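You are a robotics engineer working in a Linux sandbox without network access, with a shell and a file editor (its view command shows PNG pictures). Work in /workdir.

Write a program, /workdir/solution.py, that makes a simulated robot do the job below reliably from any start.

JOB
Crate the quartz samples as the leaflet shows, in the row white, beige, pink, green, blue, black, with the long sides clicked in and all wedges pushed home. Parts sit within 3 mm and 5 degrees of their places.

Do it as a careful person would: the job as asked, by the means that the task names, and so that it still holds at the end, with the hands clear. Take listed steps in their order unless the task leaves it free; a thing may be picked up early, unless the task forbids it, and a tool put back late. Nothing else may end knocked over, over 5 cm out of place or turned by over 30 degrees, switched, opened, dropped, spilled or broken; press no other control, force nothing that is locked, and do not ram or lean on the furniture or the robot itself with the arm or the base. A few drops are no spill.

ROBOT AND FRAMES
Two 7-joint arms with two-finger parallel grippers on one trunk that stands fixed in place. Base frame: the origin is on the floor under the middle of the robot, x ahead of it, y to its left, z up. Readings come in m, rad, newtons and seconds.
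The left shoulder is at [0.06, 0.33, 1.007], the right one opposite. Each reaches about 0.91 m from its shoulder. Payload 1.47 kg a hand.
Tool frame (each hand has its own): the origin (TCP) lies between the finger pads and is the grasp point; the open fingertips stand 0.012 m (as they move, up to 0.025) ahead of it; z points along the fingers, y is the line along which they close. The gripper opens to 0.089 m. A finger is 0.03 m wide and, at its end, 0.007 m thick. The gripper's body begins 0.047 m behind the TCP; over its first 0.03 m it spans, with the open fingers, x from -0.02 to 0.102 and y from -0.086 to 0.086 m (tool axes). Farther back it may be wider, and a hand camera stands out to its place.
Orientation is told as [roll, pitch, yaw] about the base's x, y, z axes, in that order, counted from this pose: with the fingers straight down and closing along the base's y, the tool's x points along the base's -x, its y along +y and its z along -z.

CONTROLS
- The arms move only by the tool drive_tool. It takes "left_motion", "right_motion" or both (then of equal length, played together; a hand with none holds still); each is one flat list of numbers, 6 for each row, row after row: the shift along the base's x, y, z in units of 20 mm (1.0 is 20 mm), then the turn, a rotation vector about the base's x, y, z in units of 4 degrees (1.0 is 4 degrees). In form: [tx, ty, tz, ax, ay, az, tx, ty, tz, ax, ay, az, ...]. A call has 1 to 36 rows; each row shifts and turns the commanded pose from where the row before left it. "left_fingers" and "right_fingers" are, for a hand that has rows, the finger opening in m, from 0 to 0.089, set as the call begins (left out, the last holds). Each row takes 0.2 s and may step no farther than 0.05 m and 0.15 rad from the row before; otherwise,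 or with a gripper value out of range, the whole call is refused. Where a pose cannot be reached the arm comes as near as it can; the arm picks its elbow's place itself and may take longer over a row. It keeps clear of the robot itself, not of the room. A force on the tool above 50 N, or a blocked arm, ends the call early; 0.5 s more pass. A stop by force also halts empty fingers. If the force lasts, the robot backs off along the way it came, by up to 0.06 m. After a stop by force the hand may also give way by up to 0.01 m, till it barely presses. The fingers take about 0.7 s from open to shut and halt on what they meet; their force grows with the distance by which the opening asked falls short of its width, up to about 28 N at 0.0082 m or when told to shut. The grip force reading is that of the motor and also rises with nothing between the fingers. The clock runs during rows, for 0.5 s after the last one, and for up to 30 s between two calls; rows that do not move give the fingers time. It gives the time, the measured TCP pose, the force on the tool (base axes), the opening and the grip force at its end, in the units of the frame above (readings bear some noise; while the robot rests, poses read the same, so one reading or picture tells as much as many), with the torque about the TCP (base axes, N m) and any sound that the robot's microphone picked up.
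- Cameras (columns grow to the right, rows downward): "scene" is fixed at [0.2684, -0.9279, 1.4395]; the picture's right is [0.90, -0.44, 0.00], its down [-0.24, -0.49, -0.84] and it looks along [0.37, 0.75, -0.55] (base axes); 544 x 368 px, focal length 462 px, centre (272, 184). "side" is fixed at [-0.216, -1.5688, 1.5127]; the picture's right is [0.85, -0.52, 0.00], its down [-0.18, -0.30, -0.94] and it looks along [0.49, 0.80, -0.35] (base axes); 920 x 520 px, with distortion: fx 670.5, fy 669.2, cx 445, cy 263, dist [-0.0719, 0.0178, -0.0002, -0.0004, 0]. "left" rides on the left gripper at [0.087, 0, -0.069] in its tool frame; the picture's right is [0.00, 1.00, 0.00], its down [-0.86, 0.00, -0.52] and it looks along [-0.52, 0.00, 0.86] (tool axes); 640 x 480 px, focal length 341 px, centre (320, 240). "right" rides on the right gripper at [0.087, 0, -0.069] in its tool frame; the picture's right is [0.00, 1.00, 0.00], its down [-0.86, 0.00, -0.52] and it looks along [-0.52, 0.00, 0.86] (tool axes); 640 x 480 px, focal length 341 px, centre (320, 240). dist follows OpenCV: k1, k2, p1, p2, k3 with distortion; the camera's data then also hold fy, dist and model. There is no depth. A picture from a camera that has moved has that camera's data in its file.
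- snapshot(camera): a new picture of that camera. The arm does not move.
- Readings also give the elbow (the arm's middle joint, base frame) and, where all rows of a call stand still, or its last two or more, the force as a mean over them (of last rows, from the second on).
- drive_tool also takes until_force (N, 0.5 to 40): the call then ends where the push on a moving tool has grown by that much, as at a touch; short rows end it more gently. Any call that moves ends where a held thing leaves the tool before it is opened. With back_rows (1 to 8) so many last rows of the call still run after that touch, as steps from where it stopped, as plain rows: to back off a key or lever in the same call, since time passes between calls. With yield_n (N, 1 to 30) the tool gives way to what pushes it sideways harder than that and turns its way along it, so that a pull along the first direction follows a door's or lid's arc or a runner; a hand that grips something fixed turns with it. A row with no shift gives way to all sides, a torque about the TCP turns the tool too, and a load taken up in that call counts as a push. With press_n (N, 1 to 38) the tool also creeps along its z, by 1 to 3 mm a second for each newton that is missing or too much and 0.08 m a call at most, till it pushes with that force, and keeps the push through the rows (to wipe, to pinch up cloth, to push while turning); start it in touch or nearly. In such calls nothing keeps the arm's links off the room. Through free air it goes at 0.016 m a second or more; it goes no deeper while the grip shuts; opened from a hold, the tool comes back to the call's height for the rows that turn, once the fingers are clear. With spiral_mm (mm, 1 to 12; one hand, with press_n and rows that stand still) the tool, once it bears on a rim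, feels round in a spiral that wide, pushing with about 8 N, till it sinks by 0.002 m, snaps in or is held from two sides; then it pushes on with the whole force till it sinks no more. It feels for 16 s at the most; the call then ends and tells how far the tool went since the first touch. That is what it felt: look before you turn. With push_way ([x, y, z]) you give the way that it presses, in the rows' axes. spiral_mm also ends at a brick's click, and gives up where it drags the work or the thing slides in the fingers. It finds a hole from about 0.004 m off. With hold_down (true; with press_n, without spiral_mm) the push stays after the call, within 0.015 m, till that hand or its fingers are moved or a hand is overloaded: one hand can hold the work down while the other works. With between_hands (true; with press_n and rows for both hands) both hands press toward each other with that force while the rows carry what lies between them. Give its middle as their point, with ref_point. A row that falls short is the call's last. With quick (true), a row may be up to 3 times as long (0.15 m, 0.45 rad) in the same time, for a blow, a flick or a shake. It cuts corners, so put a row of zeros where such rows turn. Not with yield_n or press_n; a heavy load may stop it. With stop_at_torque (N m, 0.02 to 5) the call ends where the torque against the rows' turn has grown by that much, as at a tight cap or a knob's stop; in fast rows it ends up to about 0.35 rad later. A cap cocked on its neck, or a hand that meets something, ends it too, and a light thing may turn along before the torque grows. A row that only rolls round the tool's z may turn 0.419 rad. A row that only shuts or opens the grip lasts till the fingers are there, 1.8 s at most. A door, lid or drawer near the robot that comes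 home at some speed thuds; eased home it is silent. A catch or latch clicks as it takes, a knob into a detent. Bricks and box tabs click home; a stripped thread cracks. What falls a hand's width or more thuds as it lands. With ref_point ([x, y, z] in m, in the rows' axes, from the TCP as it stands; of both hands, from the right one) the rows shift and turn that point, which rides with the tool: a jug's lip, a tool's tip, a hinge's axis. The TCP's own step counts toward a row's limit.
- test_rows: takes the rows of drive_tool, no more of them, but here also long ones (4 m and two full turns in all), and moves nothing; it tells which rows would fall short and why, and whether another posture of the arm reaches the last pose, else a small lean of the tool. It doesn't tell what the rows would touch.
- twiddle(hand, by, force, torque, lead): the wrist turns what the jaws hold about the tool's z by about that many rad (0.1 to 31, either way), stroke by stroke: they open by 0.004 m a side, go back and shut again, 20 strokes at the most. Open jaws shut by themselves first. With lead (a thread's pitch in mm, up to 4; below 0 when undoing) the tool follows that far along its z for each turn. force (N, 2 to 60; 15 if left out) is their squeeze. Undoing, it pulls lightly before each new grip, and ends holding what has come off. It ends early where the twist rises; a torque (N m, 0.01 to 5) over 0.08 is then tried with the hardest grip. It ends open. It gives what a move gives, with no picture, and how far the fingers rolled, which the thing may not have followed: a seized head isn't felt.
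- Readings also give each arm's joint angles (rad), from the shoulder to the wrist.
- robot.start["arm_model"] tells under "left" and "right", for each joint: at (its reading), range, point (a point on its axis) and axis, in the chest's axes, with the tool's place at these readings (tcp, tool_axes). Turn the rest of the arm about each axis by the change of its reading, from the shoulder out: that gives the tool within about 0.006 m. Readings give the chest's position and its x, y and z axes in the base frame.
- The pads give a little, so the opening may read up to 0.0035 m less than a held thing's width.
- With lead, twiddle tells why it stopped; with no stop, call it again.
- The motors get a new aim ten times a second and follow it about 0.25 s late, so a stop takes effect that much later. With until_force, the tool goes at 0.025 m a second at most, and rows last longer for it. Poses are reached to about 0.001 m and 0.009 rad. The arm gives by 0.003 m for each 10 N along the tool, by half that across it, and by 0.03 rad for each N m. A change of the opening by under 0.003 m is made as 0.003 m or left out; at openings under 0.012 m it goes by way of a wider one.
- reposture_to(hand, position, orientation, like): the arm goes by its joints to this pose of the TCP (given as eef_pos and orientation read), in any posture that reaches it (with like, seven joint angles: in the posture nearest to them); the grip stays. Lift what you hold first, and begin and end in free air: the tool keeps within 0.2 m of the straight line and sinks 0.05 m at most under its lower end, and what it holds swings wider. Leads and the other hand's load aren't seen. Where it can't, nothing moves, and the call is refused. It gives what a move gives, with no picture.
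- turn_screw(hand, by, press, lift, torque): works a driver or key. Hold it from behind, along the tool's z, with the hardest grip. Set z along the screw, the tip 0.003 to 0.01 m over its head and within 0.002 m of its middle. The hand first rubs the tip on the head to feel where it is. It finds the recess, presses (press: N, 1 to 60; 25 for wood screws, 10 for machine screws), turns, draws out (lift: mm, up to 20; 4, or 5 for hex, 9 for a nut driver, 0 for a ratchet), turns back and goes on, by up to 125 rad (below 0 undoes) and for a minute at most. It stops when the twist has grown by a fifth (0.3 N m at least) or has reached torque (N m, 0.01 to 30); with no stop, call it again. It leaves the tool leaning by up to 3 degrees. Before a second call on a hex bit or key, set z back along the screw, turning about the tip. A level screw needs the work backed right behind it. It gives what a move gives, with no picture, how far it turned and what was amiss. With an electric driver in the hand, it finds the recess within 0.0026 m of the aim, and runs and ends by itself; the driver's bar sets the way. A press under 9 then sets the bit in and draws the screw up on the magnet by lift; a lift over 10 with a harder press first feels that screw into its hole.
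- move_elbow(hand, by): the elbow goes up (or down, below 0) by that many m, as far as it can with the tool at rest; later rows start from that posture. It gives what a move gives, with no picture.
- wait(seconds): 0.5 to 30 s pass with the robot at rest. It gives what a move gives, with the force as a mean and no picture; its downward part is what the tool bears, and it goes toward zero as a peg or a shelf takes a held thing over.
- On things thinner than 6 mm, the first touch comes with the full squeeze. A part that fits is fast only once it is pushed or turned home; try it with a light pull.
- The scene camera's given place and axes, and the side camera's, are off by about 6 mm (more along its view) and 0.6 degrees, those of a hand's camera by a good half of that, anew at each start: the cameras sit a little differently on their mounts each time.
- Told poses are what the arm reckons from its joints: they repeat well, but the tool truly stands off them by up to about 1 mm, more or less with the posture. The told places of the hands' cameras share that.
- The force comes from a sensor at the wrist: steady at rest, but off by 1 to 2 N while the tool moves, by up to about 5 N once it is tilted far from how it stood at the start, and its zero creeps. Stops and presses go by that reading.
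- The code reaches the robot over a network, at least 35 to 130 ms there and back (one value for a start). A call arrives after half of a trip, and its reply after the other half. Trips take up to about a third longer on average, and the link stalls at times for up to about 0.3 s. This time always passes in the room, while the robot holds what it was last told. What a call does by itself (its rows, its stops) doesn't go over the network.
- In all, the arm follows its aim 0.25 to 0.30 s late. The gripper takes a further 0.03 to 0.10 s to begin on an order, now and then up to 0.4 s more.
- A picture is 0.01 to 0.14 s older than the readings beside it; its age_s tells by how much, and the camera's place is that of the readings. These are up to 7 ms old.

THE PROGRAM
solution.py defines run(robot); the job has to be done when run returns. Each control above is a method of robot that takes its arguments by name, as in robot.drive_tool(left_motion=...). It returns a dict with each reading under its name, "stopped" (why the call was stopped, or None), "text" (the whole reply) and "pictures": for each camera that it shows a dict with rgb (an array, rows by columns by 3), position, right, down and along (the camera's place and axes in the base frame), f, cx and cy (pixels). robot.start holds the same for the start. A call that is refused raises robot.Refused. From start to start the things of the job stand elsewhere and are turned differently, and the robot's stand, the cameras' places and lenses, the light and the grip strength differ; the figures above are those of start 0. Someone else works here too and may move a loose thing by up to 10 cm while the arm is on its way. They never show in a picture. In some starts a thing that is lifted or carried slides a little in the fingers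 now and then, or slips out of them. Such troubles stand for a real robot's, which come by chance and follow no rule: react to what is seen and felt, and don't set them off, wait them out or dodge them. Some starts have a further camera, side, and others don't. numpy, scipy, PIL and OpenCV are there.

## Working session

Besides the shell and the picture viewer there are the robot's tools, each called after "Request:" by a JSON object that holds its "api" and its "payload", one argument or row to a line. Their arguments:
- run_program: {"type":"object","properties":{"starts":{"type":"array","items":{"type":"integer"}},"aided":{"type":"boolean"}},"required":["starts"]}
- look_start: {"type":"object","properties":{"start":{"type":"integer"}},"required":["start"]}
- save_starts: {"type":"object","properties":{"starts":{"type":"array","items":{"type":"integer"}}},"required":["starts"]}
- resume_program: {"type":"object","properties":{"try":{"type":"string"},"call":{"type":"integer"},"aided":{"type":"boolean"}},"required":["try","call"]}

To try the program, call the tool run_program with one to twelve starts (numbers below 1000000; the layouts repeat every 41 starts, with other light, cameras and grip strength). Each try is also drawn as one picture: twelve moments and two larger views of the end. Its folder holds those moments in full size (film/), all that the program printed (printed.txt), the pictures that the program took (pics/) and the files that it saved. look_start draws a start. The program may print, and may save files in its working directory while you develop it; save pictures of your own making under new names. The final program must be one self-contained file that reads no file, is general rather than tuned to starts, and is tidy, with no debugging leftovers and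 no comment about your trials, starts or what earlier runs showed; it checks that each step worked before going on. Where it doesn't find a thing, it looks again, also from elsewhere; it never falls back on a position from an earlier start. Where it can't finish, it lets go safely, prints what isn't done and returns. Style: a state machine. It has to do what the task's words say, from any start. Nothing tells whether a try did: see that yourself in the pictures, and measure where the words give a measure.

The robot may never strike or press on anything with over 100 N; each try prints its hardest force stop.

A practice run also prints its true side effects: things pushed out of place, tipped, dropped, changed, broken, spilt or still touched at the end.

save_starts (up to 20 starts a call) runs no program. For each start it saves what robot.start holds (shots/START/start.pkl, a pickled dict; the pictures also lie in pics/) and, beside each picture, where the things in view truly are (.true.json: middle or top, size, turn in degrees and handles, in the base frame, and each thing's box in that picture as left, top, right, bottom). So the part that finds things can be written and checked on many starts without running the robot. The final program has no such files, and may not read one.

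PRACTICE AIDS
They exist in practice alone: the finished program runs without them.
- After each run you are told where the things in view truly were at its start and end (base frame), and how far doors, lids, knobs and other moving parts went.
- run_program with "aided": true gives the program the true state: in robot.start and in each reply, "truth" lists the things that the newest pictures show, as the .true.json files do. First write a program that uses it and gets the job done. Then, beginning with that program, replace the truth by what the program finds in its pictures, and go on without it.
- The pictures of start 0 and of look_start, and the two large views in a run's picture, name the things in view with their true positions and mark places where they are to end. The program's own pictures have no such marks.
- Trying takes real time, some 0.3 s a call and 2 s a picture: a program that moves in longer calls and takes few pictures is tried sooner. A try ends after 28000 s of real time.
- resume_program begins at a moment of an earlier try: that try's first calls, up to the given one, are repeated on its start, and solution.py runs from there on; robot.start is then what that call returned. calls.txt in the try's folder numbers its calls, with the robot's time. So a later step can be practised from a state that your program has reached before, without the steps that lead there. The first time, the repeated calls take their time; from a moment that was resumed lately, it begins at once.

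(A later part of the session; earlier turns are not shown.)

```bash
cd /workdir; ls; wc -l src/*; cat tools/build.sh; cat tools/ed.py
```

```text
pics
runs
shots
solution.py
src
src_022
start0
tools
view
   155 src/a_geom.py
   279 src/b_model.py
   434 src/c_vision.py
   244 src/d_arm.py
   316 src/e_scene.py
   222 src/f_plan.py
   539 src/h_job.py
   104 src/y_dev.py
     3 src/z_always.py
    25 src/z_exp1.py
    69 src/z_exp2.py
     3 src/z_run.py
  2393 total
#!/bin/bash
# usage: build.sh [tail [run call]]
cd /workdir
if [ -z "$1" ]; then cat src/[a-x]_*.py | grep -v '# DEV$' | cat -s > solution.py
else cat src/[a-x]_*.py src/y_dev.py src/$1.py > solution.py; fi
if [ -n "$2" ]; then python3 - $2 $3 >> solution.py <<'PY'
import pickle,sys,zlib,base64
st=pickle.load(open(f'/workdir/runs/{sys.argv[1]}/states.pkl','rb')); n=int(sys.argv[2])
print("STATE='"+base64.b64encode(zlib.compress(pickle.dumps((n,*st[n])))).decode()+"'")
print('resume at',n,st[n][0],file=sys.stderr)
PY
fi
if [ -n "$4" ]; then echo "FIRST=\"$4\"" >> solution.py; fi
python3 -c "import ast;ast.parse(open('/workdir/solution.py').read())"; wc -l solution.py
def sub(path, old, new, count=1):
    path='/workdir/src/'+path
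    s=open(path).read(); assert s.count(old)>=1,(path,old); open(path,'w').write(s.replace(old,new,count))
def between(path, first, last, new):
    path='/workdir/src/'+path
    s=open(path).read(); a=s.index(first); b=s.index(last,a); open(path,'w').write(s[:a]+new+s[b:])
A,B,C,D,E_,F,H,Y='a_geom.py b_model.py c_vision.py d_arm.py e_scene.py f_plan.py h_job.py y_dev.py'.split()
```

```bash
cd /workdir; cat src/a_geom.py src/b_model.py
```

```text
"""Crate six quartz samples as the leaflet shows.

The leaflet's order is: two combs, six samples, two long sides, two ends, two
battens, the lid, four wedges.  Every part is found by fitting its edges to the
hand cameras' pictures, taken by a grasp that the arm can reach at both ends of
the trip, checked in the hand, felt into its seat and checked there.

Poses are 4 x 4 matrices in metres; the tables of shapes and places are in mm.
"""
import functools
import itertools
import math
from dataclasses import dataclass, field, replace

import cv2
import numpy as np
from scipy.optimize import least_squares, linear_sum_assignment
from scipy.spatial.transform import Rotation

MM = 0.001
DEG = np.pi / 180
UP = np.array([0.0, 0.0, 1.0])


# --------------------------------------------------------------------------
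# Poses and boxes
# --------------------------------------------------------------------------

def frame(position=(0, 0, 0), rotvec=(0, 0, 0)):
    pose = np.eye(4)
    pose[:3, :3] = cv2.Rodrigues(np.array(rotvec, float))[0]
    pose[:3, 3] = position
    return pose


def spot(x, y, z, yaw=0):
    """An upright pose from millimetres and degrees."""
    return frame(np.array([x, y, z]) * MM, (0, 0, yaw * DEG))


def inverse(pose):
    out = np.eye(4)
    out[:3, :3] = pose[:3, :3].T
    out[:3, 3] = -pose[:3, :3].T @ pose[:3, 3]
    return out


def apply(pose, points):
    return np.asarray(points) @ pose[:3, :3].T + pose[:3, 3]


def shifted(pose, shift):
    out = pose.copy()
    out[:3, 3] += shift
    return out


def turned_about(point, rotvec):
    return frame(point, rotvec) @ frame(-np.asarray(point))


def unit(vector):
    return vector / np.maximum(np.linalg.norm(vector, axis=-1, keepdims=True), 1e-12)


def rotvec_of(matrix):
    return Rotation.from_matrix(matrix[:3, :3]).as_rotvec()


def step_between(start, end):
    """Shift and rotation vector, in the base's axes, that take start to end."""
    return end[:3, 3] - start[:3, 3], rotvec_of(end[:3, :3] @ start[:3, :3].T)


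def offset_from(reference, pose):
    """Shift and rotation vector of a pose in the axes of a reference pose."""
    relative = inverse(reference) @ pose
    return np.r_[relative[:3, 3], rotvec_of(relative)]


def distance_between(first, second):
    """How far two poses are apart, counting a degree as a millimetre."""
    return np.linalg.norm(offset_from(first, second) * np.repeat([1, MM / DEG], 3))


def yaw_of(pose):
    return np.arctan2(pose[1, 0], pose[0, 0])


class Boxes:
    """A set of oriented boxes."""

    def __init__(self, centres, axes, halves):
        self.centres, self.axes, self.halves = centres, axes, halves

    @classmethod
    def of(cls, spans):
        """From rows of x0, x1, y0, y1, z0, z1 in mm."""
        spans = np.array(spans, float).reshape(-1, 3, 2) * MM
        return cls(spans.mean(2), np.tile(np.eye(3), (len(spans), 1, 1)), np.abs(np.diff(spans)[..., 0]) / 2)

    @classmethod
    def joined(cls, sets):
        sets = [cls.of([])] + list(sets)
        return cls(*(np.concatenate([getattr(s, name) for s in sets]) for name in ("centres", "axes", "halves")))

    def at(self, pose):
        return Boxes(apply(pose, self.centres), pose[:3, :3] @ self.axes, self.halves)

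    def grown(self, margin):
        return Boxes(self.centres, self.axes, self.halves + margin)

    def extents(self):
        return np.einsum("nij,nj->ni", np.abs(self.axes), self.halves)

    def clearance(self, other, enough=0.03):
        """The least gap to another set by separating axes; below zero they overlap."""
        apart = np.abs(self.centres[:, None] - other.centres) - self.extents()[:, None] - other.extents()
        i, j = np.nonzero(apart.max(2) < enough)
        if not len(i):
            return enough
        mine, theirs = self.axes[i].transpose(0, 2, 1), other.axes[j].transpose(0, 2, 1)
        crossed = np.cross(mine[:, :, None], theirs[:, None]).reshape(-1, 9, 3)
        ways = np.concatenate([mine, theirs, unit(crossed)], 1)
        gaps = np.abs(ways @ (self.centres[i] - other.centres[j])[..., None])
        gaps -= np.abs(ways @ self.axes[i]) @ self.halves[i][..., None]
        gaps -= np.abs(ways @ other.axes[j]) @ other.halves[j][..., None]
        gaps[np.abs(ways).sum(2) < 0.5] = -1
        return min(enough, gaps.max(1).min())

    def contain(self, points):
        local = np.einsum("nij,pni->pnj", self.axes, points[:, None] - self.centres)
        return (np.abs(local) < self.halves).all(2).any(1)

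    def hide(self, eye, points, spare=1.5 * MM):
        """Which points lie behind a box as seen from the eye."""
        rays = points - eye
        lengths = np.linalg.norm(rays, axis=1)
        rays = rays / lengths[:, None]
        hidden = np.zeros(len(points), bool)
        if not len(points):
            return hidden
        towards = self.centres - eye
        along = rays @ towards.T
        near = (towards ** 2).sum(1) - along ** 2 < (self.halves ** 2).sum(1)
        i, j = np.nonzero(near)
        origin = np.einsum("nij,ni->nj", self.axes[j], -towards[j])
        way = np.einsum("nij,ni->nj", self.axes[j], rays[i])
        way[np.abs(way) < 1e-9] = 1e-9
        first, second = (-self.halves[j] - origin) / way, (self.halves[j] - origin) / way
        enter, leave = np.minimum(first, second).max(1), np.maximum(first, second).min(1)
        hidden[i[(enter < leave) & (leave > 0) & (enter < lengths[i] - spare)]] = True
        return hidden


# --------------------------------------------------------------------------
# The kit.  A part's x runs along it, y through its thickness, z up from its foot.
# --------------------------------------------------------------------------

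class Shape:
    """Points along a part's edges and on its faces, for vision, and boxes that fill it."""

    def __init__(self, edges, spans):
        rows = []
        for start, end, normals in edges:
            count = max(2, round(1.3 * np.sqrt(np.linalg.norm(end - start))))
            for share in (np.arange(count) + 0.8) / (count + 0.6):
                rows.append([(start + share * (end - start)) * MM, unit(end - start), *normals])
        rows = np.array(rows)
        self.points, self.tangents, self.normals = rows[:, 0], rows[:, 1], rows[:, 2:]
        self.boxes = Boxes.of(spans)
        self.low = (self.boxes.centres - self.boxes.halves).min(0)
        self.high = (self.boxes.centres + self.boxes.halves).max(0)
        self.middle = (self.low + self.high) / 2
        self.corners = np.array(list(itertools.product(*zip(self.low, self.high))))
        spots = np.array([np.roll((side, u, v), axis) for axis in range(3) for side in (-1, 1)
                          for u in (-0.55, 0, 0.55) for v in (-0.55, 0, 0.55)])
        self.skin = self.boxes.centres[:, None] + spots * self.boxes.halves[:, None]


class Assembly(Shape):
    """Several shapes, each at its pose, as one."""

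    def __init__(self, members):
        self.points = np.concatenate([apply(pose, shape.points) for shape, pose in members])
        self.tangents = np.concatenate([shape.tangents @ pose[:3, :3].T for shape, pose in members])
        self.normals = np.concatenate([shape.normals @ pose[:3, :3].T for shape, pose in members])
        self.boxes = Boxes.joined(shape.boxes.at(pose) for shape, pose in members)
        self.middle = self.points.mean(0)


def prism(loop, low, high, axes="xzy", hole=False):
    """Edges of an outline drawn in the first two axes and raised along the third."""
    loop = np.array(loop, float)
    area = np.sum(loop[:, 0] * np.roll(loop[:, 1], -1) - loop[:, 1] * np.roll(loop[:, 0], -1))
    if (area < 0) != hole:
        loop = loop[::-1]
    basis = np.eye(3)[["xyz".index(name) for name in axes]]
    corners = loop @ basis[:2]
    runs = np.roll(loop, -1, 0) - loop
    walls = unit(np.c_[runs[:, 1], -runs[:, 0]]) @ basis[:2]
    edges = []
    for k, corner in enumerate(corners):
        after = corners[(k + 1) % len(corners)]
        if np.linalg.norm(after - corner) > 4:
            edges.append((corner + low * basis[2], after + low * basis[2], (walls[k], -basis[2])))
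            edges.append((corner + high * basis[2], after + high * basis[2], (walls[k], basis[2])))
        if high - low > 4:
            edges.append((corner + low * basis[2], corner + high * basis[2], (walls[k], walls[k - 1])))
    return edges


def oblong(u, v, width, height):
    return [(u + a * width / 2, v + b * height / 2) for a, b in ((-1, -1), (1, -1), (1, 1), (-1, 1))]


def mirrored(half):
    return half + [(-u, v) for u, v in reversed(half)]


def notch(middle, width, floor, mouth, bevel):
    """A bevelled cut in an outline, in order of falling x."""
    right, left, brim = middle + width / 2, middle - width / 2, mouth + np.sign(floor - mouth) * bevel
    return [(right + bevel, mouth), (right, brim), (right, floor), (left, floor), (left, brim), (left - bevel, mouth)]


def block(x0, x1, y0, y1, z0, z1):
    return prism([(x0, y0), (x1, y0), (x1, y1), (x0, y1)], z0, z1, "xyz")


def plate(spans, half=4.5):
    """Boxes for both halves of a plate, from x0, x1, z0, z1 of one half."""
    return [(side * x0, side * x1, -half, half, z0, z1) for x0, x1, z0, z1 in spans
            for side in ((1,) if x0 == -x1 else (1, -1))]


def comb_shape():
    half = [(25, 0), (25, 11), (98, 11), (98, 41)]
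    for middle in (82.5, 49.5, 16.5):
        half += notch(middle, 13.2, 19, 41, 1.5)
    spans = [(-25, 25, 0, 11), (-98, 98, 11, 19), (-9.9, 9.9, 19, 41), (23.1, 42.9, 19, 41),
             (56.1, 75.9, 19, 41), (89.1, 98, 19, 41)]
    return Shape(prism(mirrored(half), -4.5, 4.5), plate(spans))


def side_shape():
    half = [(45, 0), (45, 11), (125, 11), (125, 115), *notch(104.5, 10, 63, 115, 2),
            (73, 115), (73, 142), (69, 146), (41, 146), (37, 142), (37, 115)]
    edges = prism(mirrored(half), -4.5, 4.5)
    for x in (-55, 55):
        edges += prism(oblong(x, 128.8, 14.8, 11.6), -4.5, 4.5, hole=True)
    spans = [(-45, 45, 0, 11), (-125, 125, 11, 63), (-99.5, 99.5, 63, 115), (109.5, 125, 63, 115),
             (37, 73, 115, 123), (37, 47.6, 123, 134.6), (62.4, 73, 123, 134.6), (37, 73, 134.6, 146)]
    return Shape(edges, plate(spans))


def end_shape():
    half = [*notch(53.5, 10, 52, 0, 1.5)[::-1], (74, 0), (74, 104), *notch(26, 13.2, 94, 104, 1.5)]
    spans = [(-48.5, 48.5, 0, 52), (58.5, 74, 0, 52), (-74, 74, 52, 94), (-19.4, 19.4, 94, 104), (32.6, 74, 94, 104)]
    return Shape(prism(mirrored(half), -4.5, 4.5), plate(spans))


def solid_shape(*spans):
    return Shape([edge for span in spans for edge in block(*span)], spans)


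def lid_shape():
    handle = (-88, 88, -8.5, 8.5, 9, 27)
    edges = block(-122, 122, -82, 82, 0, 9) + block(*handle)
    for x, y in itertools.product((-55, 55), (-53.5, 53.5)):
        edges += prism(oblong(x, y, 37.6, 10.6), 0, 9, "xyz", hole=True)
    spans = [handle, (-122, 122, -48.2, 48.2, 0, 9)]
    for side in (-1, 1):
        spans.append((-122, 122, side * 58.8, side * 82, 0, 9))
        spans += [(x0, x1, side * 48.2, side * 58.8, 0, 9) for x0, x1 in ((-122, -73.8), (-36.2, 36.2), (73.8, 122))]
    return Shape(edges, spans)


def wedge_shape():
    head = (-11, 11, -9, 9, 0, 20)
    tongue = prism([(11, -6.5), (29, -6.5), (41, -4), (41, 4), (29, 6.5), (11, 6.5)], 0, 9.5, "xyz")
    for start, end, _ in tongue:
        for corner in (start, end):
            if corner[0] > 40:
                corner[2] = min(corner[2], 6.5)
    return Shape(block(*head) + tongue, [head, (11, 29, -6.5, 6.5, 0, 9.5), (29, 41, -5, 5, 0, 7.5)])


def base_shape():
    edges = prism(oblong(0, 0, 160, 270), 0, 0, "xyz")
    for x, length in ((-53.5, 91), (-26, 51), (26, 51), (53.5, 91)):
        edges += prism(oblong(x, 0, 10, length), 0, 0, "xyz", hole=True)
    spans = [(-80, 80, -135, 135, -36, -11), (-21, 21, -135, 135, -11, 0)]
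    for side in (-1, 1):
        spans += [(side * x0, side * x1, -135, 135, -11, 0) for x0, x1 in ((31, 48.5), (58.5, 80))]
        spans.append((-80, 80, side * 45.5, side * 135, -11, 0))
    return Shape([edge for edge in edges if edge[2][1][2] > 0], spans)


def leaflet_shape():
    """The leaflet as if it lay flat, from the middle of its lower edge."""
    edges = prism(oblong(148.5, 0, 297, 420), 0, 0, "xyz")
    return Shape([edge for edge in edges if edge[2][1][2] > 0], [(-12, 297, -210, 210, -6, 0)])


UPRIGHT, FLAT, UPSIDE_DOWN = (0, 0, 0), (90, 0, 0), (180, 0, 0)


@dataclass(eq=False)
class Kind:
    """What the hand needs to know about one kind of part (mm and degrees)."""
    name: str
    shape: Shape
    thickness: float       # between the fingers
    sunk_in: float         # travel from meeting its seat to sitting in it
    hover: float           # its height over what it passes: more than it could slide in the fingers
    holds: list            # place along the part, top and floor of the fingers' hold, and its cost
    pinches: list          # blocks by which it can be taken whichever way it lies
    rests: tuple = (FLAT,)     # turns that lay it on each face that it can rest on, the likeliest first
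    tilt: float = 48           # of the hand about the closing line, at the most
    leans: tuple = (0,)        # by which the fingers may tip the part as they shut

    def resting_poses(self):
        return [self.grounded(frame(rotvec=np.array(turn) * DEG)) for turn in self.rests]

    def grounded(self, pose):
        """The pose's turn, with the lowest corner at height zero and the middle over the origin."""
        pose = shifted(pose, -apply(pose, self.shape.middle))
        return shifted(pose, -(self.shape.boxes.at(pose).centres - self.shape.boxes.at(pose).extents())[:, 2].min() * UP)


def holds(top, floors, places, cost=0.0):
    return [(side * along, top, floor, cost + 0.4 * k + 0.3 * n) for k, floor in enumerate(floors)
            for n, along in enumerate(places) for side in ({1, -1} if along else {1})]


COMB = Kind("comb", comb_shape(), thickness=9, sunk_in=11, hover=23,
            holds=holds(41, (21, 25), (0,)) + holds(41, (21,), (33,), 1.5),
            pinches=plate([(-98, 98, 11, 41), (-10, 10, 0, 41), (-25, 25, 0, 11)]))
SAMPLE = Kind("sample", solid_shape((-45, 45, -6, 6, 0, 80)), thickness=12, sunk_in=22, hover=36,
              holds=holds(80, (46, 53, 60), (0, 10, 20)), pinches=[(-45, 45, -6, 6, 0, 80)], leans=(0, 2, -2, 3.5, -3.5))
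SIDE = Kind("long side", side_shape(), thickness=9, sunk_in=11, hover=20,
            holds=holds(115, (100.5,), (0, 10)) + holds(140, (104, 112), (55,), 2),
            pinches=plate([(-125, 125, 11, 115), (37, 73, 115, 146), (109.5, 125, 63, 115)]))
END = Kind("end", end_shape(), thickness=9, sunk_in=104, hover=26, holds=holds(104, (80, 89.5), (0,)),
           pinches=plate([(-74, 74, 0, 104), (58.5, 74, 0, 52), (-19.4, 19.4, 94, 104), (32.6, 74, 94, 104)]))
BATTEN = Kind("batten", solid_shape((-113, 113, -6, 6, 5, 15), (-98, 98, -5, 5, 0, 5)), thickness=12, sunk_in=15, hover=18,
              holds=holds(15, (2.5,), (0, 20, 32)), pinches=[(-113, 113, -6, 6, 0, 15)],
              rests=(UPRIGHT, FLAT, UPSIDE_DOWN), tilt=32)
LID = Kind("lid", lid_shape(), thickness=17, sunk_in=31, hover=20, holds=holds(27, (11,), (0, 12)),
           pinches=[(-88, 88, -8.5, 8.5, 9, 27), (-122, 122, -82, 82, 0, 9)], rests=(UPRIGHT, UPSIDE_DOWN))
WEDGE = Kind("wedge", wedge_shape(), thickness=18, sunk_in=30, hover=20,
             holds=[(x, 20, floor, cost + (floor > 2)) for x, cost in ((-7, 0), (-10, 0.5), (-13, 1.5)) for floor in (2, 8)],
             pinches=[(-11, 11, -9, 9, 0, 20), (11, 41, -6.5, 6.5, 0, 9.5), (-11, 41, -4, 4, 0, 6.5)],
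             rests=(UPRIGHT, FLAT, (-90, 0, 0), UPSIDE_DOWN, (0, -90, 0)), tilt=32)
KIT = {COMB: 2, SAMPLE: 6, SIDE: 2, END: 2, LID: 1, BATTEN: 2, WEDGE: 4}

# Holds that serve to bring a part nearer: x, y, top, floor, heading of the closing line, width, cost.
FETCHING_HOLDS = {
    LID: [(x, 0, 27, 10.5, 0, 17, (x / 25) ** 2) for x in (0, -25, 25)],
    BATTEN: [(x, 0, 15, floor, 0, 12, (x / 70) ** 2 + (floor > 2)) for x in (0, -40, 40, -75, 75, -100, 100) for floor in (1.5, 7)],
    WEDGE: [(0, 0, 20, 1.5, 0, 18, 0), (-6, 0, 20, 1.5, 0, 18, 0.5), (-12, 0, 20, 1.5, 0, 18, 2), (0, 0, 20, 7.5, 0, 18, 0.5),
            (22, 0, 9.5, 1.5, 0, 13, 1), (32, 0, 9.5, 1.5, 0, 13, 2.5), (0, 0, 20, 11, 90, 22, 0.7), (15, 0, 6.5, 1.5, 90, 52, 1.5)]}
BASE = base_shape()
LEAFLET = leaflet_shape()
LEAFLET_LEAN = frame((0, 0, 13 * MM), (0, -58 * DEG, 0))

# The samples in the order of their row, each with its colour as a share of the base's.
ROW = {"white": (0.77, 0.78, 0.87), "beige": (0.64, 0.56, 0.50), "pink": (0.69, 0.54, 0.59),
       "green": (0.39, 0.46, 0.45), "blue": (0.38, 0.44, 0.58), "black": (0.34, 0.35, 0.40)}

BASE_REGION = (0.3, 0.95, -0.4, 0.4, 0.776)    # x0, x1, y0, y1 and the height of its top, in the base frame

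# Places are given from the middle of the base's top, x away from the robot.
BENCH_Z = -36
STAND_Z = -30
STAND_DEPTH = 22
COMB_STANDS = [spot(x, 0, STAND_Z, 90) for x in (-131, -175)]
SAMPLE_STANDS = [spot(x, -215, STAND_Z, 90) for x in range(-150, 101, 50)]
SIDE_STANDS = [spot(-25, y, STAND_Z) for y in (355, 400)]
END_STANDS = [spot(x, 310, STAND_Z) for x in (63, -113)]
STANDS_OF = {COMB: COMB_STANDS, SAMPLE: SAMPLE_STANDS, SIDE: SIDE_STANDS, END: END_STANDS}
BENCH = Boxes.of([(-400, 600, -900, 900, BENCH_Z - 40, BENCH_Z), (400, 600, -900, 900, BENCH_Z, 600)])
UNSURVEYED = Boxes.of([(-300, 600, -900, 900, BENCH_Z, 130), (210, 600, -600, 160, 130, 250)])


def stand_boxes():
    sets = [Boxes.of([(x0, x1, y0, y1, BENCH_Z, STAND_Z) for x0, x1, y0, y1 in
                      ((-193, -113, -60, 60), (-170, 120, -242, -188), (-190, 140, 292, 418))])]
    for stands, (x0, x1), gap, height in ((COMB_STANDS, (9, 25), 5.3, 17), (SAMPLE_STANDS, (0, 27), 6.8, 20),
                                          (SIDE_STANDS, (23, 39), 5.3, 21), (END_STANDS, (34, 50), 5.3, 21)):
        posts = Boxes.of([(a * x0, a * x1, b * gap, b * (gap + 8), 0, height) for a in (-1, 1) for b in (-1, 1)])
        sets += [posts.at(stand) for stand in stands]
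    return Boxes.joined(sets)


STANDS = stand_boxes()


# --------------------------------------------------------------------------
# The hand and the arm
# --------------------------------------------------------------------------

HAND_DOWN = np.diag([-1.0, 1.0, -1.0])
WIDE_OPEN = 0.089
EASY_POSTURE = np.array([-25, 5, 0, 95, 0, 90, 0]) * DEG
WRIST_BEHIND, WRIST_ASIDE = 0.247, 0.076
FULL_STRETCH, FULL_ROLL, FULL_LEAN = 0.636, 152 * DEG, 66 * DEG
CAMERA_IN_TOOL = frame((0.0866, 0, -0.0695), (0, -31.14 * DEG, 0)) @ frame(rotvec=(0, 0, np.pi / 2))


def tip_ahead(width):
    """How far the fingertips stand ahead of the TCP at an opening."""
    return np.interp(width, (0, 0.02, 0.035, 0.05, 0.07, 0.089), (0.0242, 0.0245, 0.0238, 0.0222, 0.018, 0.012))


def finger_boxes(width):
    w, tip = width / MM / 2, tip_ahead(width) / MM
    spans = [(-15, 15, w, w + 7, tip - 41, tip - 3), (-12, 12, w, w + 7, tip - 3, tip),
             (-8, 8, w + 7, w + 13, tip - 41, tip - 7), (-15, 15, w + 2, w + 19, -48, tip - 38),
             (-9, 9, w + 19, w + 33, -60, tip - 50), (-9, 9, w + 33, min(w + 49, 86), -68, tip - 60)]
    return Boxes.of([(x0, x1, s * y0, s * y1, z0, z1) for x0, x1, y0, y1, z0, z1 in spans for s in (-1, 1)])


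HAND_BODY = Boxes.of([(-23, 33, -52, 52, -85, -46), (-37, 37, -52, 52, -150, -85), (-56, -25, -17, 17, -118, -79),
                      (-40, 40, -52, 52, -285, -150)])
HAND_CAMERA = Boxes.of([(71, 111, -14, 14, -98, -60), (33, 75, -6, 6, -126, -86)])


@functools.lru_cache(64)
def hand_boxes(width):
    return Boxes.joined([finger_boxes(width), HAND_BODY, HAND_CAMERA])
```

```bash
cd /workdir; cat src/c_vision.py
```

```text
# --------------------------------------------------------------------------
# Vision
# --------------------------------------------------------------------------

class Picture:
    """One picture, with the camera's told pose and its arm's correction to it."""

    def __init__(self, data, arm, blinds):
        self.rgb = np.asarray(data["rgb"])
        self.height, self.width = self.rgb.shape[:2]
        self.told = np.eye(4)
        self.told[:3, :3] = Rotation.from_matrix(np.c_[data["right"], data["down"], data["along"]]).as_matrix()
        self.told[:3, 3] = data["position"]
        self.focal = data["f"]
        self.centre = np.array([data["cx"], data["cy"]]) - 0.5
        self.arm, self.blinds = arm, blinds
        self.smooth = cv2.GaussianBlur(self.rgb.astype(np.float32), (0, 0), 0.8)
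        self.smooth /= np.percentile(self.smooth[::4, ::4].mean(2), 85)

    def red(self):
        red, green, blue = self.smooth.transpose(2, 0, 1)
        return red - green - np.maximum(green - blue, 0) > 0.26 * red + 0.02

    def blue(self):
        return self.smooth[..., 2] > 1.1 * self.smooth[..., 0] + 0.02

    def paper(self):
        return (self.smooth[..., 2] > 0.78 * self.smooth[..., 0]) & (self.smooth[..., 2] > 0.5)

    def lines(self):
        """End points of the straight edges in brightness and in hue."""
        red, green, blue = np.log(self.smooth + 0.08).transpose(2, 0, 1)
        layers = [np.clip(layer, 0, 255).astype(np.uint8) for layer in (110 * green + 205, 200 * (red - blue) + 80)]
        found = [cv2.createLineSegmentDetector().detect(layer)[0] for layer in layers]
        lines = np.concatenate([np.zeros((0, 1, 4))] + [some for some in found if some is not None]).reshape(-1, 2, 2)
        return lines[np.linalg.norm(lines[:, 1] - lines[:, 0], axis=1) > 14]

    def line_map(self):
        """For each pixel the direction of the straight edge through it; zero where there is none."""
        directions = np.zeros((self.height, self.width, 2), np.float32)
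        for start, end in sorted(self.lines, key=lambda line: np.linalg.norm(line[1] - line[0])):
            cv2.line(directions, *np.round([16 * start, 16 * end]).astype(int).tolist(), unit(end - start).tolist(), 2, shift=4)
        return directions

    @property
    def pose(self):
        return shifted(self.told @ self.arm.mount, self.arm.bias)

    @property
    def eye(self):
        return self.pose[:3, 3]

    def project(self, points, pose=None):
        """Pixels and depths of points in the base frame."""
        local = apply(inverse(self.pose if pose is None else pose), points)
        return local[..., :2] / np.maximum(local[..., 2:], 1e-3) * self.focal + self.centre, local[..., 2]

    def contains(self, points, border=3):
        pixels, depth = self.project(points)
        return (depth > 0.02) & np.all((pixels >= border) & (pixels <= np.array([self.width, self.height]) - 1 - border), -1)

    def shows(self, points, obstacles):
        """Which points are in the frame and hidden neither by the obstacles nor by the robot."""
        seen = self.contains(points)
        seen[seen] = ~Boxes.joined([obstacles, self.blinds]).hide(self.eye, points[seen])
        return seen

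    def rays(self, pixels):
        return np.concatenate([(pixels - self.centre) / self.focal, np.ones_like(pixels[..., :1])], -1) @ self.pose[:3, :3].T

    def on_level(self, pixels, height):
        """Where the rays through pixels meet a level plane."""
        rays = self.rays(np.atleast_2d(pixels))
        return self.eye + rays * (height - self.eye[2]) / np.minimum(rays[:, 2:], -1e-3)

    def sample(self, pixels):
        """Colours at a two-dimensional array of pixels."""
        return cv2.remap(self.smooth, pixels.astype(np.float32), None, cv2.INTER_LINEAR, borderMode=cv2.BORDER_REPLICATE)

    def values(self, layer, points, obstacles):
        """What one of the picture's layers holds at those of the points that it shows."""
        columns, rows = np.round(self.project(points[self.shows(points, obstacles)])[0]).astype(int).T
        return getattr(self, layer)[rows, columns]


def visible_edges(picture, shape, pose, obstacles):
    """Indices of the shape's edge points that a picture should show."""
    points = apply(pose, shape.points)
    to_eye = unit(apply(inverse(pose), picture.eye) - shape.points)
    facing = np.einsum("nkj,nj->nk", shape.normals, to_eye).max(1) > 0.02
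    across = np.abs((to_eye * shape.tangents).sum(1)) < 0.97
    index = np.nonzero(facing & across)[0]
    solid = Boxes.joined([obstacles, shape.boxes.grown(-0.25 * MM).at(pose)])
    return index[picture.shows(points[index], solid)]


def edge_lines(picture, shape, pose, index):
    """Pixels of edge points, and unit normals of their edges in the picture."""
    pixels = picture.project(apply(pose, shape.points[index]))[0]
    along = unit(picture.project(apply(pose, shape.points[index] + MM * shape.tangents[index]))[0] - pixels)
    return pixels, np.c_[-along[:, 1], along[:, 0]]


def edge_strengths(picture, pixels, normals, span):
    """Strength of the edges that run the right way, every half pixel across each line."""
    offsets = np.arange(-span - 1.5, span + 1.51, 0.5)
    grid = pixels[:, None] + offsets[:, None] * normals[:, None]
    along = np.c_[normals[:, 1], -normals[:, 0]][:, None]
    before, middle, after = (picture.sample(grid + k * along) for k in (-1.0, 0.0, 1.0))
    profile = (before + middle + after) / 3
    across = np.linalg.norm(profile[:, 4:] - profile[:, :-4], axis=2)
    slant = np.linalg.norm(after - before, axis=2)[:, 2:-2]
    return offsets[2:-2], np.maximum(across - slant, 0)


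def nearest_edges(picture, pixels, normals, span, faint=0.035):
    """For each line the offset of the likeliest edge across it, and its strength (0: none)."""
    offsets, strength = edge_strengths(picture, pixels, normals, span)
    left, middle, right = strength[:, :-2], strength[:, 1:-1], strength[:, 2:]
    peaks = (middle >= left) & (middle > right) & (middle > faint)
    appeal = peaks * np.sqrt(np.minimum(middle, 0.4)) * np.exp(-(offsets[1:-1] / span) ** 2)
    rows, best = np.arange(len(pixels)), appeal.argmax(1)
    left, middle, right = left[rows, best], middle[rows, best], right[rows, best]
    finer = 0.25 * (left - right) / np.minimum(left - 2 * middle + right, -1e-6)
    return offsets[1:-1][best] + finer, middle * peaks[rows, best]


@dataclass
class Fit:
    pose: np.ndarray
    share: float           # of the visible edge points, the share that lie on an edge
    count: int             # edge points that should be visible
    doubt: np.ndarray      # standard deviations of the six freedoms

    def is_sure(self, share=0.45):
        """Whether enough edges match, and some of them fix the shape along its length."""
        return self.share > share and self.doubt[0] < 2.6 * MM


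def fit_edges(shape, guess, pictures, obstacles, slack, spans=(6, 4, 2.5, 1.5, 1.5), pivot=None):
    """Move a shape till its edges lie on those of the pictures.

    slack gives how far (mm) and by how much (degrees) it may be off the guess, in the
    axes of a pivot (by default the shape's middle); a zero fixes that freedom.
    """
    pivot = frame(shape.middle) if pivot is None else pivot
    slack = np.maximum(np.array(slack, float) * np.repeat([MM, DEG], 3), 1e-7)
    pose, share, count, matrix = guess, 0.0, 0, np.diag(slack ** -2)
    for turn, span in enumerate(spans):
        if turn in (0, 2):
            indices = [visible_edges(picture, shape, pose, obstacles) for picture in pictures]
        rows, misses, strengths = [], [], []
        for picture, index in zip(pictures, indices):
            if not len(index):
                continue
            pixels, normals = edge_lines(picture, shape, pose, index)
            miss, strength = nearest_edges(picture, pixels, normals, span)
            to_camera = inverse(picture.pose) @ pose
            local = apply(to_camera, shape.points[index])
            pull = np.c_[normals, -(normals * local[:, :2]).sum(1) / local[:, 2]] * picture.focal / local[:, 2:]
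            pull = pull @ to_camera[:3, :3]
            rows.append(np.c_[pull @ pivot[:3, :3], np.cross(shape.points[index] - pivot[:3, 3], pull) @ pivot[:3, :3]])
            misses.append(miss)
            strengths.append(strength)
        if not rows:
            return Fit(guess, 0.0, 0, slack)
        rows, misses, strengths = np.concatenate(rows), np.concatenate(misses), np.concatenate(strengths)
        drift, step = offset_from(guess @ pivot, pose @ pivot), np.zeros(6)
        for _ in range(5):
            weights = np.minimum(strengths / 0.15, 1) / (1 + ((misses - rows @ step) / (0.35 * span)) ** 2) ** 2
            matrix = (rows.T * weights) @ rows + np.diag(slack ** -2)
            step = np.linalg.solve(matrix, (rows.T * weights) @ misses - drift / slack ** 2)
        pose = pose @ pivot @ frame(step[:3], step[3:]) @ inverse(pivot)
        share = np.mean(np.minimum(strengths / 0.08, 1) * np.exp(-((misses - rows @ step) / 1.0) ** 2))
        count = len(misses)
    return Fit(pose, float(share), count, np.sqrt(np.diag(np.linalg.inv(matrix))))


def fit_along(shape, guess, pictures, obstacles, slack):
    """Fit a standing shape that may have slid some way along its length, or may lean in its slot."""
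    guesses = [guess @ spot(along, 0, 0) @ turned_about(10 * MM * UP, (lean * DEG, 0, 0))
               for along, lean in itertools.product(range(-48, 49, 4), (0, -4, 4))]
    return max((fit_edges(shape, guess, pictures, obstacles, slack) for guess in guesses), key=lambda fit: fit.share)


def fit_in_hand(kind, pose, grasp, pictures, obstacles):
    """Two fits of a held part: as it was gripped, and as it may have slid down or turned between the fingers."""
    kept = fit_edges(kind.shape, pose, pictures, obstacles, (0.4, 0.3, 0.3, 0.1, 0.1, 0.2), (3, 2, 1.5, 1.5), grasp)
    closing = (pose @ grasp)[:3, 1]
    down = closing * closing[2] - UP

    def worth(fit):
        return fit.share * min(fit.count / (0.8 * kept.count + 1), 1)

    def best(rolls, slack):
        guesses = [shifted(pose @ grasp @ frame(rotvec=(roll * DEG, turn * DEG, 0)) @ inverse(grasp), drop * MM * down)
                   for drop, turn, roll in itertools.product(np.arange(0, kind.hover, 3.5), (0, -3, 3, -7, 7, -12, 12), rolls)]
        return max((fit_edges(kind.shape, guess, pictures, obstacles, slack, (8, 5, 3, 2, 1.5, 1.5), grasp)
                    for guess in guesses), key=worth)

    slid = best((0,), (2.5, 0.4, 2.5, 0.1, 3, 0.2))
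    if len(pictures) > 1 and slid.share < 0.55:
        slid = max(slid, best((0, -5, 5, -11, 11), (2.5, 2, 2.5, 3, 3, 3)), key=lambda fit: worth(fit) + 0.05 * (fit is slid))
    print("   fit hand", len(pictures), round(kept.share, 2), kept.count, "slid", round(slid.share, 2), slid.count, np.round(offset_from(pose @ grasp, slid.pose @ grasp) / np.repeat([MM, DEG], 3), 1), "ACROSS" * (len(pictures) > 1))  # DEV
    return kept, slid


def calibrate(arm, pictures, station, obstacles):
    """Find how an arm's camera sits on its mount, and the base, from pictures of the base."""
    prior = np.repeat([4 * MM, 0.4 * DEG], 3)
    mount = offset_from(np.eye(4), arm.mount)
    for _ in range(2):
        seen = []
        for picture in pictures:
            fit = fit_edges(BASE, station, [picture], obstacles, (10, 10, 5, 1, 1, 2), (14, 9, 5, 3, 2, 1.5))
            if fit.share < 0.55:
                continue
            index = visible_edges(picture, BASE, fit.pose, obstacles)
            pixels, normals = edge_lines(picture, BASE, fit.pose, index)
            miss, strength = nearest_edges(picture, pixels, normals, 1.5)
            good = strength > 0.06
            seen.append((picture, BASE.points[index][good], (pixels + miss[:, None] * normals)[good], normals[good]))
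        if len(seen) < 3:
            return None

        def misses(values, start=station, seen=seen):
            base, camera = start @ frame(values[:3], (0, 0, values[3])), frame(values[4:7], values[7:])
            errors = [((picture.project(apply(base, points), picture.told @ camera)[0] - found) * normals).sum(1)
                      for picture, points, found, normals in seen]
            return np.concatenate(errors + [values[4:] / prior])

        values = least_squares(misses, np.r_[np.zeros(4), mount], loss="soft_l1", f_scale=0.5, x_scale=MM).x
        station, mount = station @ frame(values[:3], (0, 0, values[3])), values[4:]
        arm.mount = frame(mount[:3], mount[3:])
    return station


def skin_values(pictures, layer, shape, pose, obstacles, boxes=slice(None)):
    """A layer's values on the visible faces of some of a shape's boxes."""
    solid = Boxes.joined([obstacles.grown(MM), shape.boxes.at(pose)])
    points = apply(pose, shape.skin[boxes].reshape(-1, 3))
    return np.concatenate([picture.values(layer, points, solid) for picture in pictures])


def edge_map(pictures, plane, obstacles):
    """Strength and doubled direction of the edges that the pictures agree on in a level plane."""
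    total, views = np.zeros((3,) + plane.shape[:2], np.float32), np.zeros(plane.shape[:2], np.float32)
    coarse = plane[::3, ::3]
    for picture in pictures:
        seen = picture.shows(coarse.reshape(-1, 3), obstacles).reshape(coarse.shape[:2]).astype(np.uint8)
        if not seen.any():
            continue
        seen = cv2.resize(cv2.erode(seen, np.ones((2, 2))), views.shape[::-1], interpolation=cv2.INTER_NEAREST)
        view = cv2.GaussianBlur(picture.sample(picture.project(plane)[0]), (0, 0), 0.8)
        dx, dy = cv2.Sobel(view, -1, 1, 0) / 8, cv2.Sobel(view, -1, 0, 1) / 8
        tensor = np.array([dx * dx + dy * dy, dx * dx - dy * dy, 2 * dx * dy]).sum(3)
        total += tensor / (tensor[0] + 0.0006) * seen
        views += seen
    return total[1:] / np.maximum(views, 1)


def top_face(shape, rest):
    """Points and directions along the outline of a resting shape's main top face, and its height."""
    points, normals = apply(rest, shape.points), shape.normals @ rest[:3, :3].T
    upward = normals[..., 2].max(1) > 0.99
    levels, counts = np.unique(points[upward, 2].round(4), return_counts=True)
    level = levels[counts >= 0.8 * counts.max()].max()
    on_top = upward & (np.abs(points[:, 2] - level) < 1e-4)
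    return points[on_top, :2], shape.tangents[on_top] @ rest[:3, :3].T, level


def outline_matches(shape, rest, pictures, region, obstacles, yaws, count, plane=None, cell=0.002):
    """Poses at which the outline of a shape's top face best matches the pictures.

    rest is the shape's pose on a level floor; region is x0, x1, y0, y1 and that floor's height.
    With a plane, the region is in its frame, and the top face lies in it.
    """
    points, tangents, level = top_face(shape, rest)
    x0, x1, y0, y1, floor = region
    plane = frame((floor + level) * UP) if plane is None else plane
    xs, ys = np.meshgrid(np.arange(x0, x1, cell), np.arange(y0, y1, cell))
    pad = int(np.linalg.norm(points, axis=1).max() / cell) + 2
    edges = edge_map(pictures, apply(plane, np.dstack([xs, ys, np.zeros(xs.shape)])), obstacles)
    edges = np.pad(edges, ((0, 0), (pad, pad), (pad, pad)))
    best, best_yaw = np.zeros(xs.shape, np.float32), np.zeros(xs.shape)
    for yaw in yaws:
        score = np.zeros(xs.shape, np.float32)
        cells = np.round(points @ frame(rotvec=(0, 0, yaw))[:2, :2].T / cell).astype(int) + pad
        for (i, j), angle in zip(cells, 2 * (np.arctan2(tangents[:, 1], tangents[:, 0]) + yaw)):
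            window = edges[:, j:j + xs.shape[0], i:i + xs.shape[1]]
            score -= math.cos(angle) * window[0] + math.sin(angle) * window[1]
        best_yaw[score > best] = yaw
        best = np.maximum(best, score)
    found = []
    for _ in range(count):
        j, i = np.unravel_index(best.argmax(), best.shape)
        found.append(plane @ frame((xs[j, i], ys[j, i], -level), (0, 0, best_yaw[j, i])) @ rest)
        best[np.hypot(xs - xs[j, i], ys - ys[j, i]) < 0.02] = 0
    return found


def lines_in_space(pictures, room, known):
    """End points and weights of the straight edges in a room that several pictures show and no known thing has."""
    found = [np.zeros((0, 2, 3))]
    for first, second in itertools.combinations(pictures, 2):
        rays, across = first.rays(first.lines), second.rays(second.lines)
        normals = unit(np.cross(across[:, 0], across[:, 1]))
        i, j = np.nonzero(np.abs(unit(np.cross(rays[:, 0], rays[:, 1])) @ normals.T) < 0.98)
        depths = (normals[j] @ (second.eye - first.eye))[:, None] / ((rays[i] * normals[j, None]).sum(2) + 1e-12)
        ends = first.eye + depths[..., None] * rays[i]
        inside = (depths > 0.05).all(1) & room.contain(ends.mean(1))
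        ends, lines = ends[inside], second.lines[j[inside]]
        start, stop = second.project(ends)[0].transpose(1, 0, 2)
        shares = ((lines - start[:, None]) * (stop - start)[:, None]).sum(2) / (((stop - start) ** 2).sum(1)[:, None] + 1e-9)
        shares = np.clip(shares, 0, 1)
        ends = ends[:, :1] + shares[..., None] * (ends[:, 1:] - ends[:, :1])
        found.append(ends[np.linalg.norm(ends[:, 1] - ends[:, 0], axis=1) > 14 * MM])
    ends = np.concatenate(found)
    points = ends[:, :1] + np.linspace(0.05, 0.95, 7)[:, None] * (ends[:, 1:] - ends[:, :1])
    witnesses = np.zeros(len(ends))
    for picture in pictures:
        pixels = picture.project(points)[0]
        columns, rows = np.moveaxis(np.round(np.where(picture.contains(points)[..., None], pixels, 0)).astype(int), 2, 0)
        along = np.abs((picture.line_map[rows, columns] * unit(pixels[:, -1:] - pixels[:, :1])).sum(2))
        witnesses += (along > 0.995).mean(1) > 0.7
    weights = np.linalg.norm(ends[:, 1] - ends[:, 0], axis=1) * (witnesses - 1.8) ** 2 * (witnesses > 1)
    lines = []
    for index in np.argsort(-weights)[:3000]:
        if len(lines) < 80 and weights[index] and known.contain(points[index]).mean() < 0.6 and not any(
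                np.linalg.norm(np.cross(ends[index] - start, unit(end - start)), axis=1).max() < 3 * MM
                for (start, end), _ in lines):
            lines.append((ends[index], weights[index]))
    return lines


def planes_through(lines, count):
    """Frames of the planes in which most of the lines run along the x or the y axis."""
    ends, weights = np.array([ends for ends, _ in lines]), np.array([weight for _, weight in lines])
    ways, middles, rated = unit(ends[:, 1] - ends[:, 0]), ends.mean(1), []
    for middle, way in list(zip(middles, ways))[:30]:
        sideways = np.where(np.abs(ways @ way)[:, None] > 0.7, middles - middle, ways)
        for normal in unit(np.cross(way, np.vstack([np.cross(UP, way), sideways]))):
            plane = frame(middle)
            plane[:3, :3] = np.c_[way, np.cross(normal, way), normal]
            local = apply(inverse(plane), ends)
            members = ((np.abs(local[..., 2]).max(1) < 2.5 * MM) & (np.abs(ways @ plane[:3, :2]).max(1) > 0.996)
                       & (np.linalg.norm(local.mean(1), axis=1) < 0.25))
            if normal.any():
                rated.append((np.sqrt(weights[members]).sum(), members, plane))
    chosen = []
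    for _, members, plane in sorted(rated, key=lambda entry: -entry[0]):
        if len(chosen) < count and not any((members & ~others).sum() == 0 for others, _ in chosen):
            chosen.append((members, plane))
    return [plane for _, plane in chosen]


def askew_matches(kind, pictures, room, known):
    """Poses in a room, however tilted, at which a flat face of a kind of part may be."""
    lines, size = lines_in_space(pictures, room, known.grown(3 * MM)), np.linalg.norm(kind.shape.high - kind.shape.low)
    guesses = []
    for plane in planes_through(lines, 14) if lines else ():
        for side in (plane, plane @ frame(rotvec=(np.pi, 0, 0))):
            facing = [picture for picture in pictures if unit(picture.eye - side[:3, 3]) @ side[:3, 2] > 0.15]
            for rest in kind.resting_poses() if facing else ():
                guesses += outline_matches(kind.shape, rest, facing, (-size, size, -size, size, 0), known.grown(-MM),
                                           np.arange(4) * np.pi / 2, 2, side)
    return guesses


def slack_on_floor(pose, shift, turn):
    """Slack for a fit in which a part slides and turns on a level floor."""
    upright = np.abs(pose[2, :3]) > 0.7
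    return np.r_[np.where(upright, 0.7, shift), np.where(upright, turn, 0.5)]


def red_patches(picture, floor, obstacles):
    """Where on a floor the wedge-sized red patches are that no known thing accounts for."""
    _, labels, stats, _ = cv2.connectedComponentsWithStats(picture.red.astype(np.uint8))
    patches = []
    for label in np.nonzero(stats[1:, 4] > 25)[0] + 1:
        pixels = np.argwhere(labels == label)[:, ::-1]
        sample = picture.on_level(pixels[::max(1, len(pixels) // 150)], floor + 9 * MM)
        free = sample[~obstacles.hide(picture.eye, sample)]
        if len(free) > 0.2 * len(sample):
            area = len(pixels) * len(free) / len(sample) * (picture.project(free.mean(0))[1] / picture.focal) ** 2
            if 120 < area / MM ** 2 < 2600 and np.linalg.norm(free - free.mean(0), axis=1).max() < 0.07:
                patches.append(free)
    return patches


def wedge_matches(patch, picture, rest, floor, obstacles):
    """The two poses, both resting as given, at which a wedge best covers a red patch and nothing else."""
    beyond = picture.eye + 1.5 * (patch - picture.eye)
    scored = []
    for yaw in np.arange(0, 360, 15) * DEG:
        pose = frame((0, 0, floor), (0, 0, yaw)) @ rest
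        centre = apply(pose, np.array([10, 0, 8.5]) * MM)
        pose = shifted(pose, picture.on_level(picture.project(patch)[0].mean(0), centre[2])[0] - centre)
        red = skin_values([picture], "red", WEDGE.shape, pose, obstacles)
        covered = WEDGE.shape.boxes.at(pose).hide(picture.eye, beyond).mean()
        scored.append((covered * red.sum() / max(len(red), 1), pose))
    scored.sort(key=lambda match: -match[0])
    best = scored[0][1]
    return [best, next(pose for _, pose in scored if np.linalg.norm(step_between(best, pose)[1]) > 1)]


def find_leaflet(pictures, station):
    """The leaflet's pose, by the lower edge of its white sheet; None if it doesn't show."""
    xs, ys = np.meshgrid(np.arange(0, 400, 4), np.arange(-700, 300, 4))
    points = apply(station, np.dstack([xs, ys, np.full(xs.shape, BENCH_Z + 13)]).reshape(-1, 3) * MM)
    white, views = np.zeros((2, len(points)), np.float32)
    for picture in pictures:
        seen = picture.contains(points)
        seen[seen] = ~picture.blinds.hide(picture.eye, points[seen])
        columns, rows = np.round(picture.project(points[seen])[0]).astype(int).T
        white[seen] += 2.0 * picture.paper[rows, columns] - 1
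        views[seen] += 1
    white = (white / np.maximum(views, 1)).reshape(xs.shape)
    best = (0.3, None)
    for yaw in range(-30, 31, 2):
        kernel = np.zeros((131, 81), np.float32)
        for across, reach, weight in ((5, 250, -1), (5, 210, 2), (-9, 250, -1)):
            for x, y, _ in apply(spot(0, 0, 0, yaw), [(across, along, 0) for along in range(-reach, reach + 1, 10)]):
                kernel[65 + round(y / 4), 40 + round(x / 4)] += weight / 100
        score = cv2.filter2D(white, -1, kernel, borderType=cv2.BORDER_CONSTANT)
        score[:, :25] = 0
        if score.max() > best[0]:
            best = (score.max(), spot(xs.flat[score.argmax()], ys.flat[score.argmax()], BENCH_Z, yaw))
    return None if best[1] is None else station @ best[1] @ LEAFLET_LEAN
```

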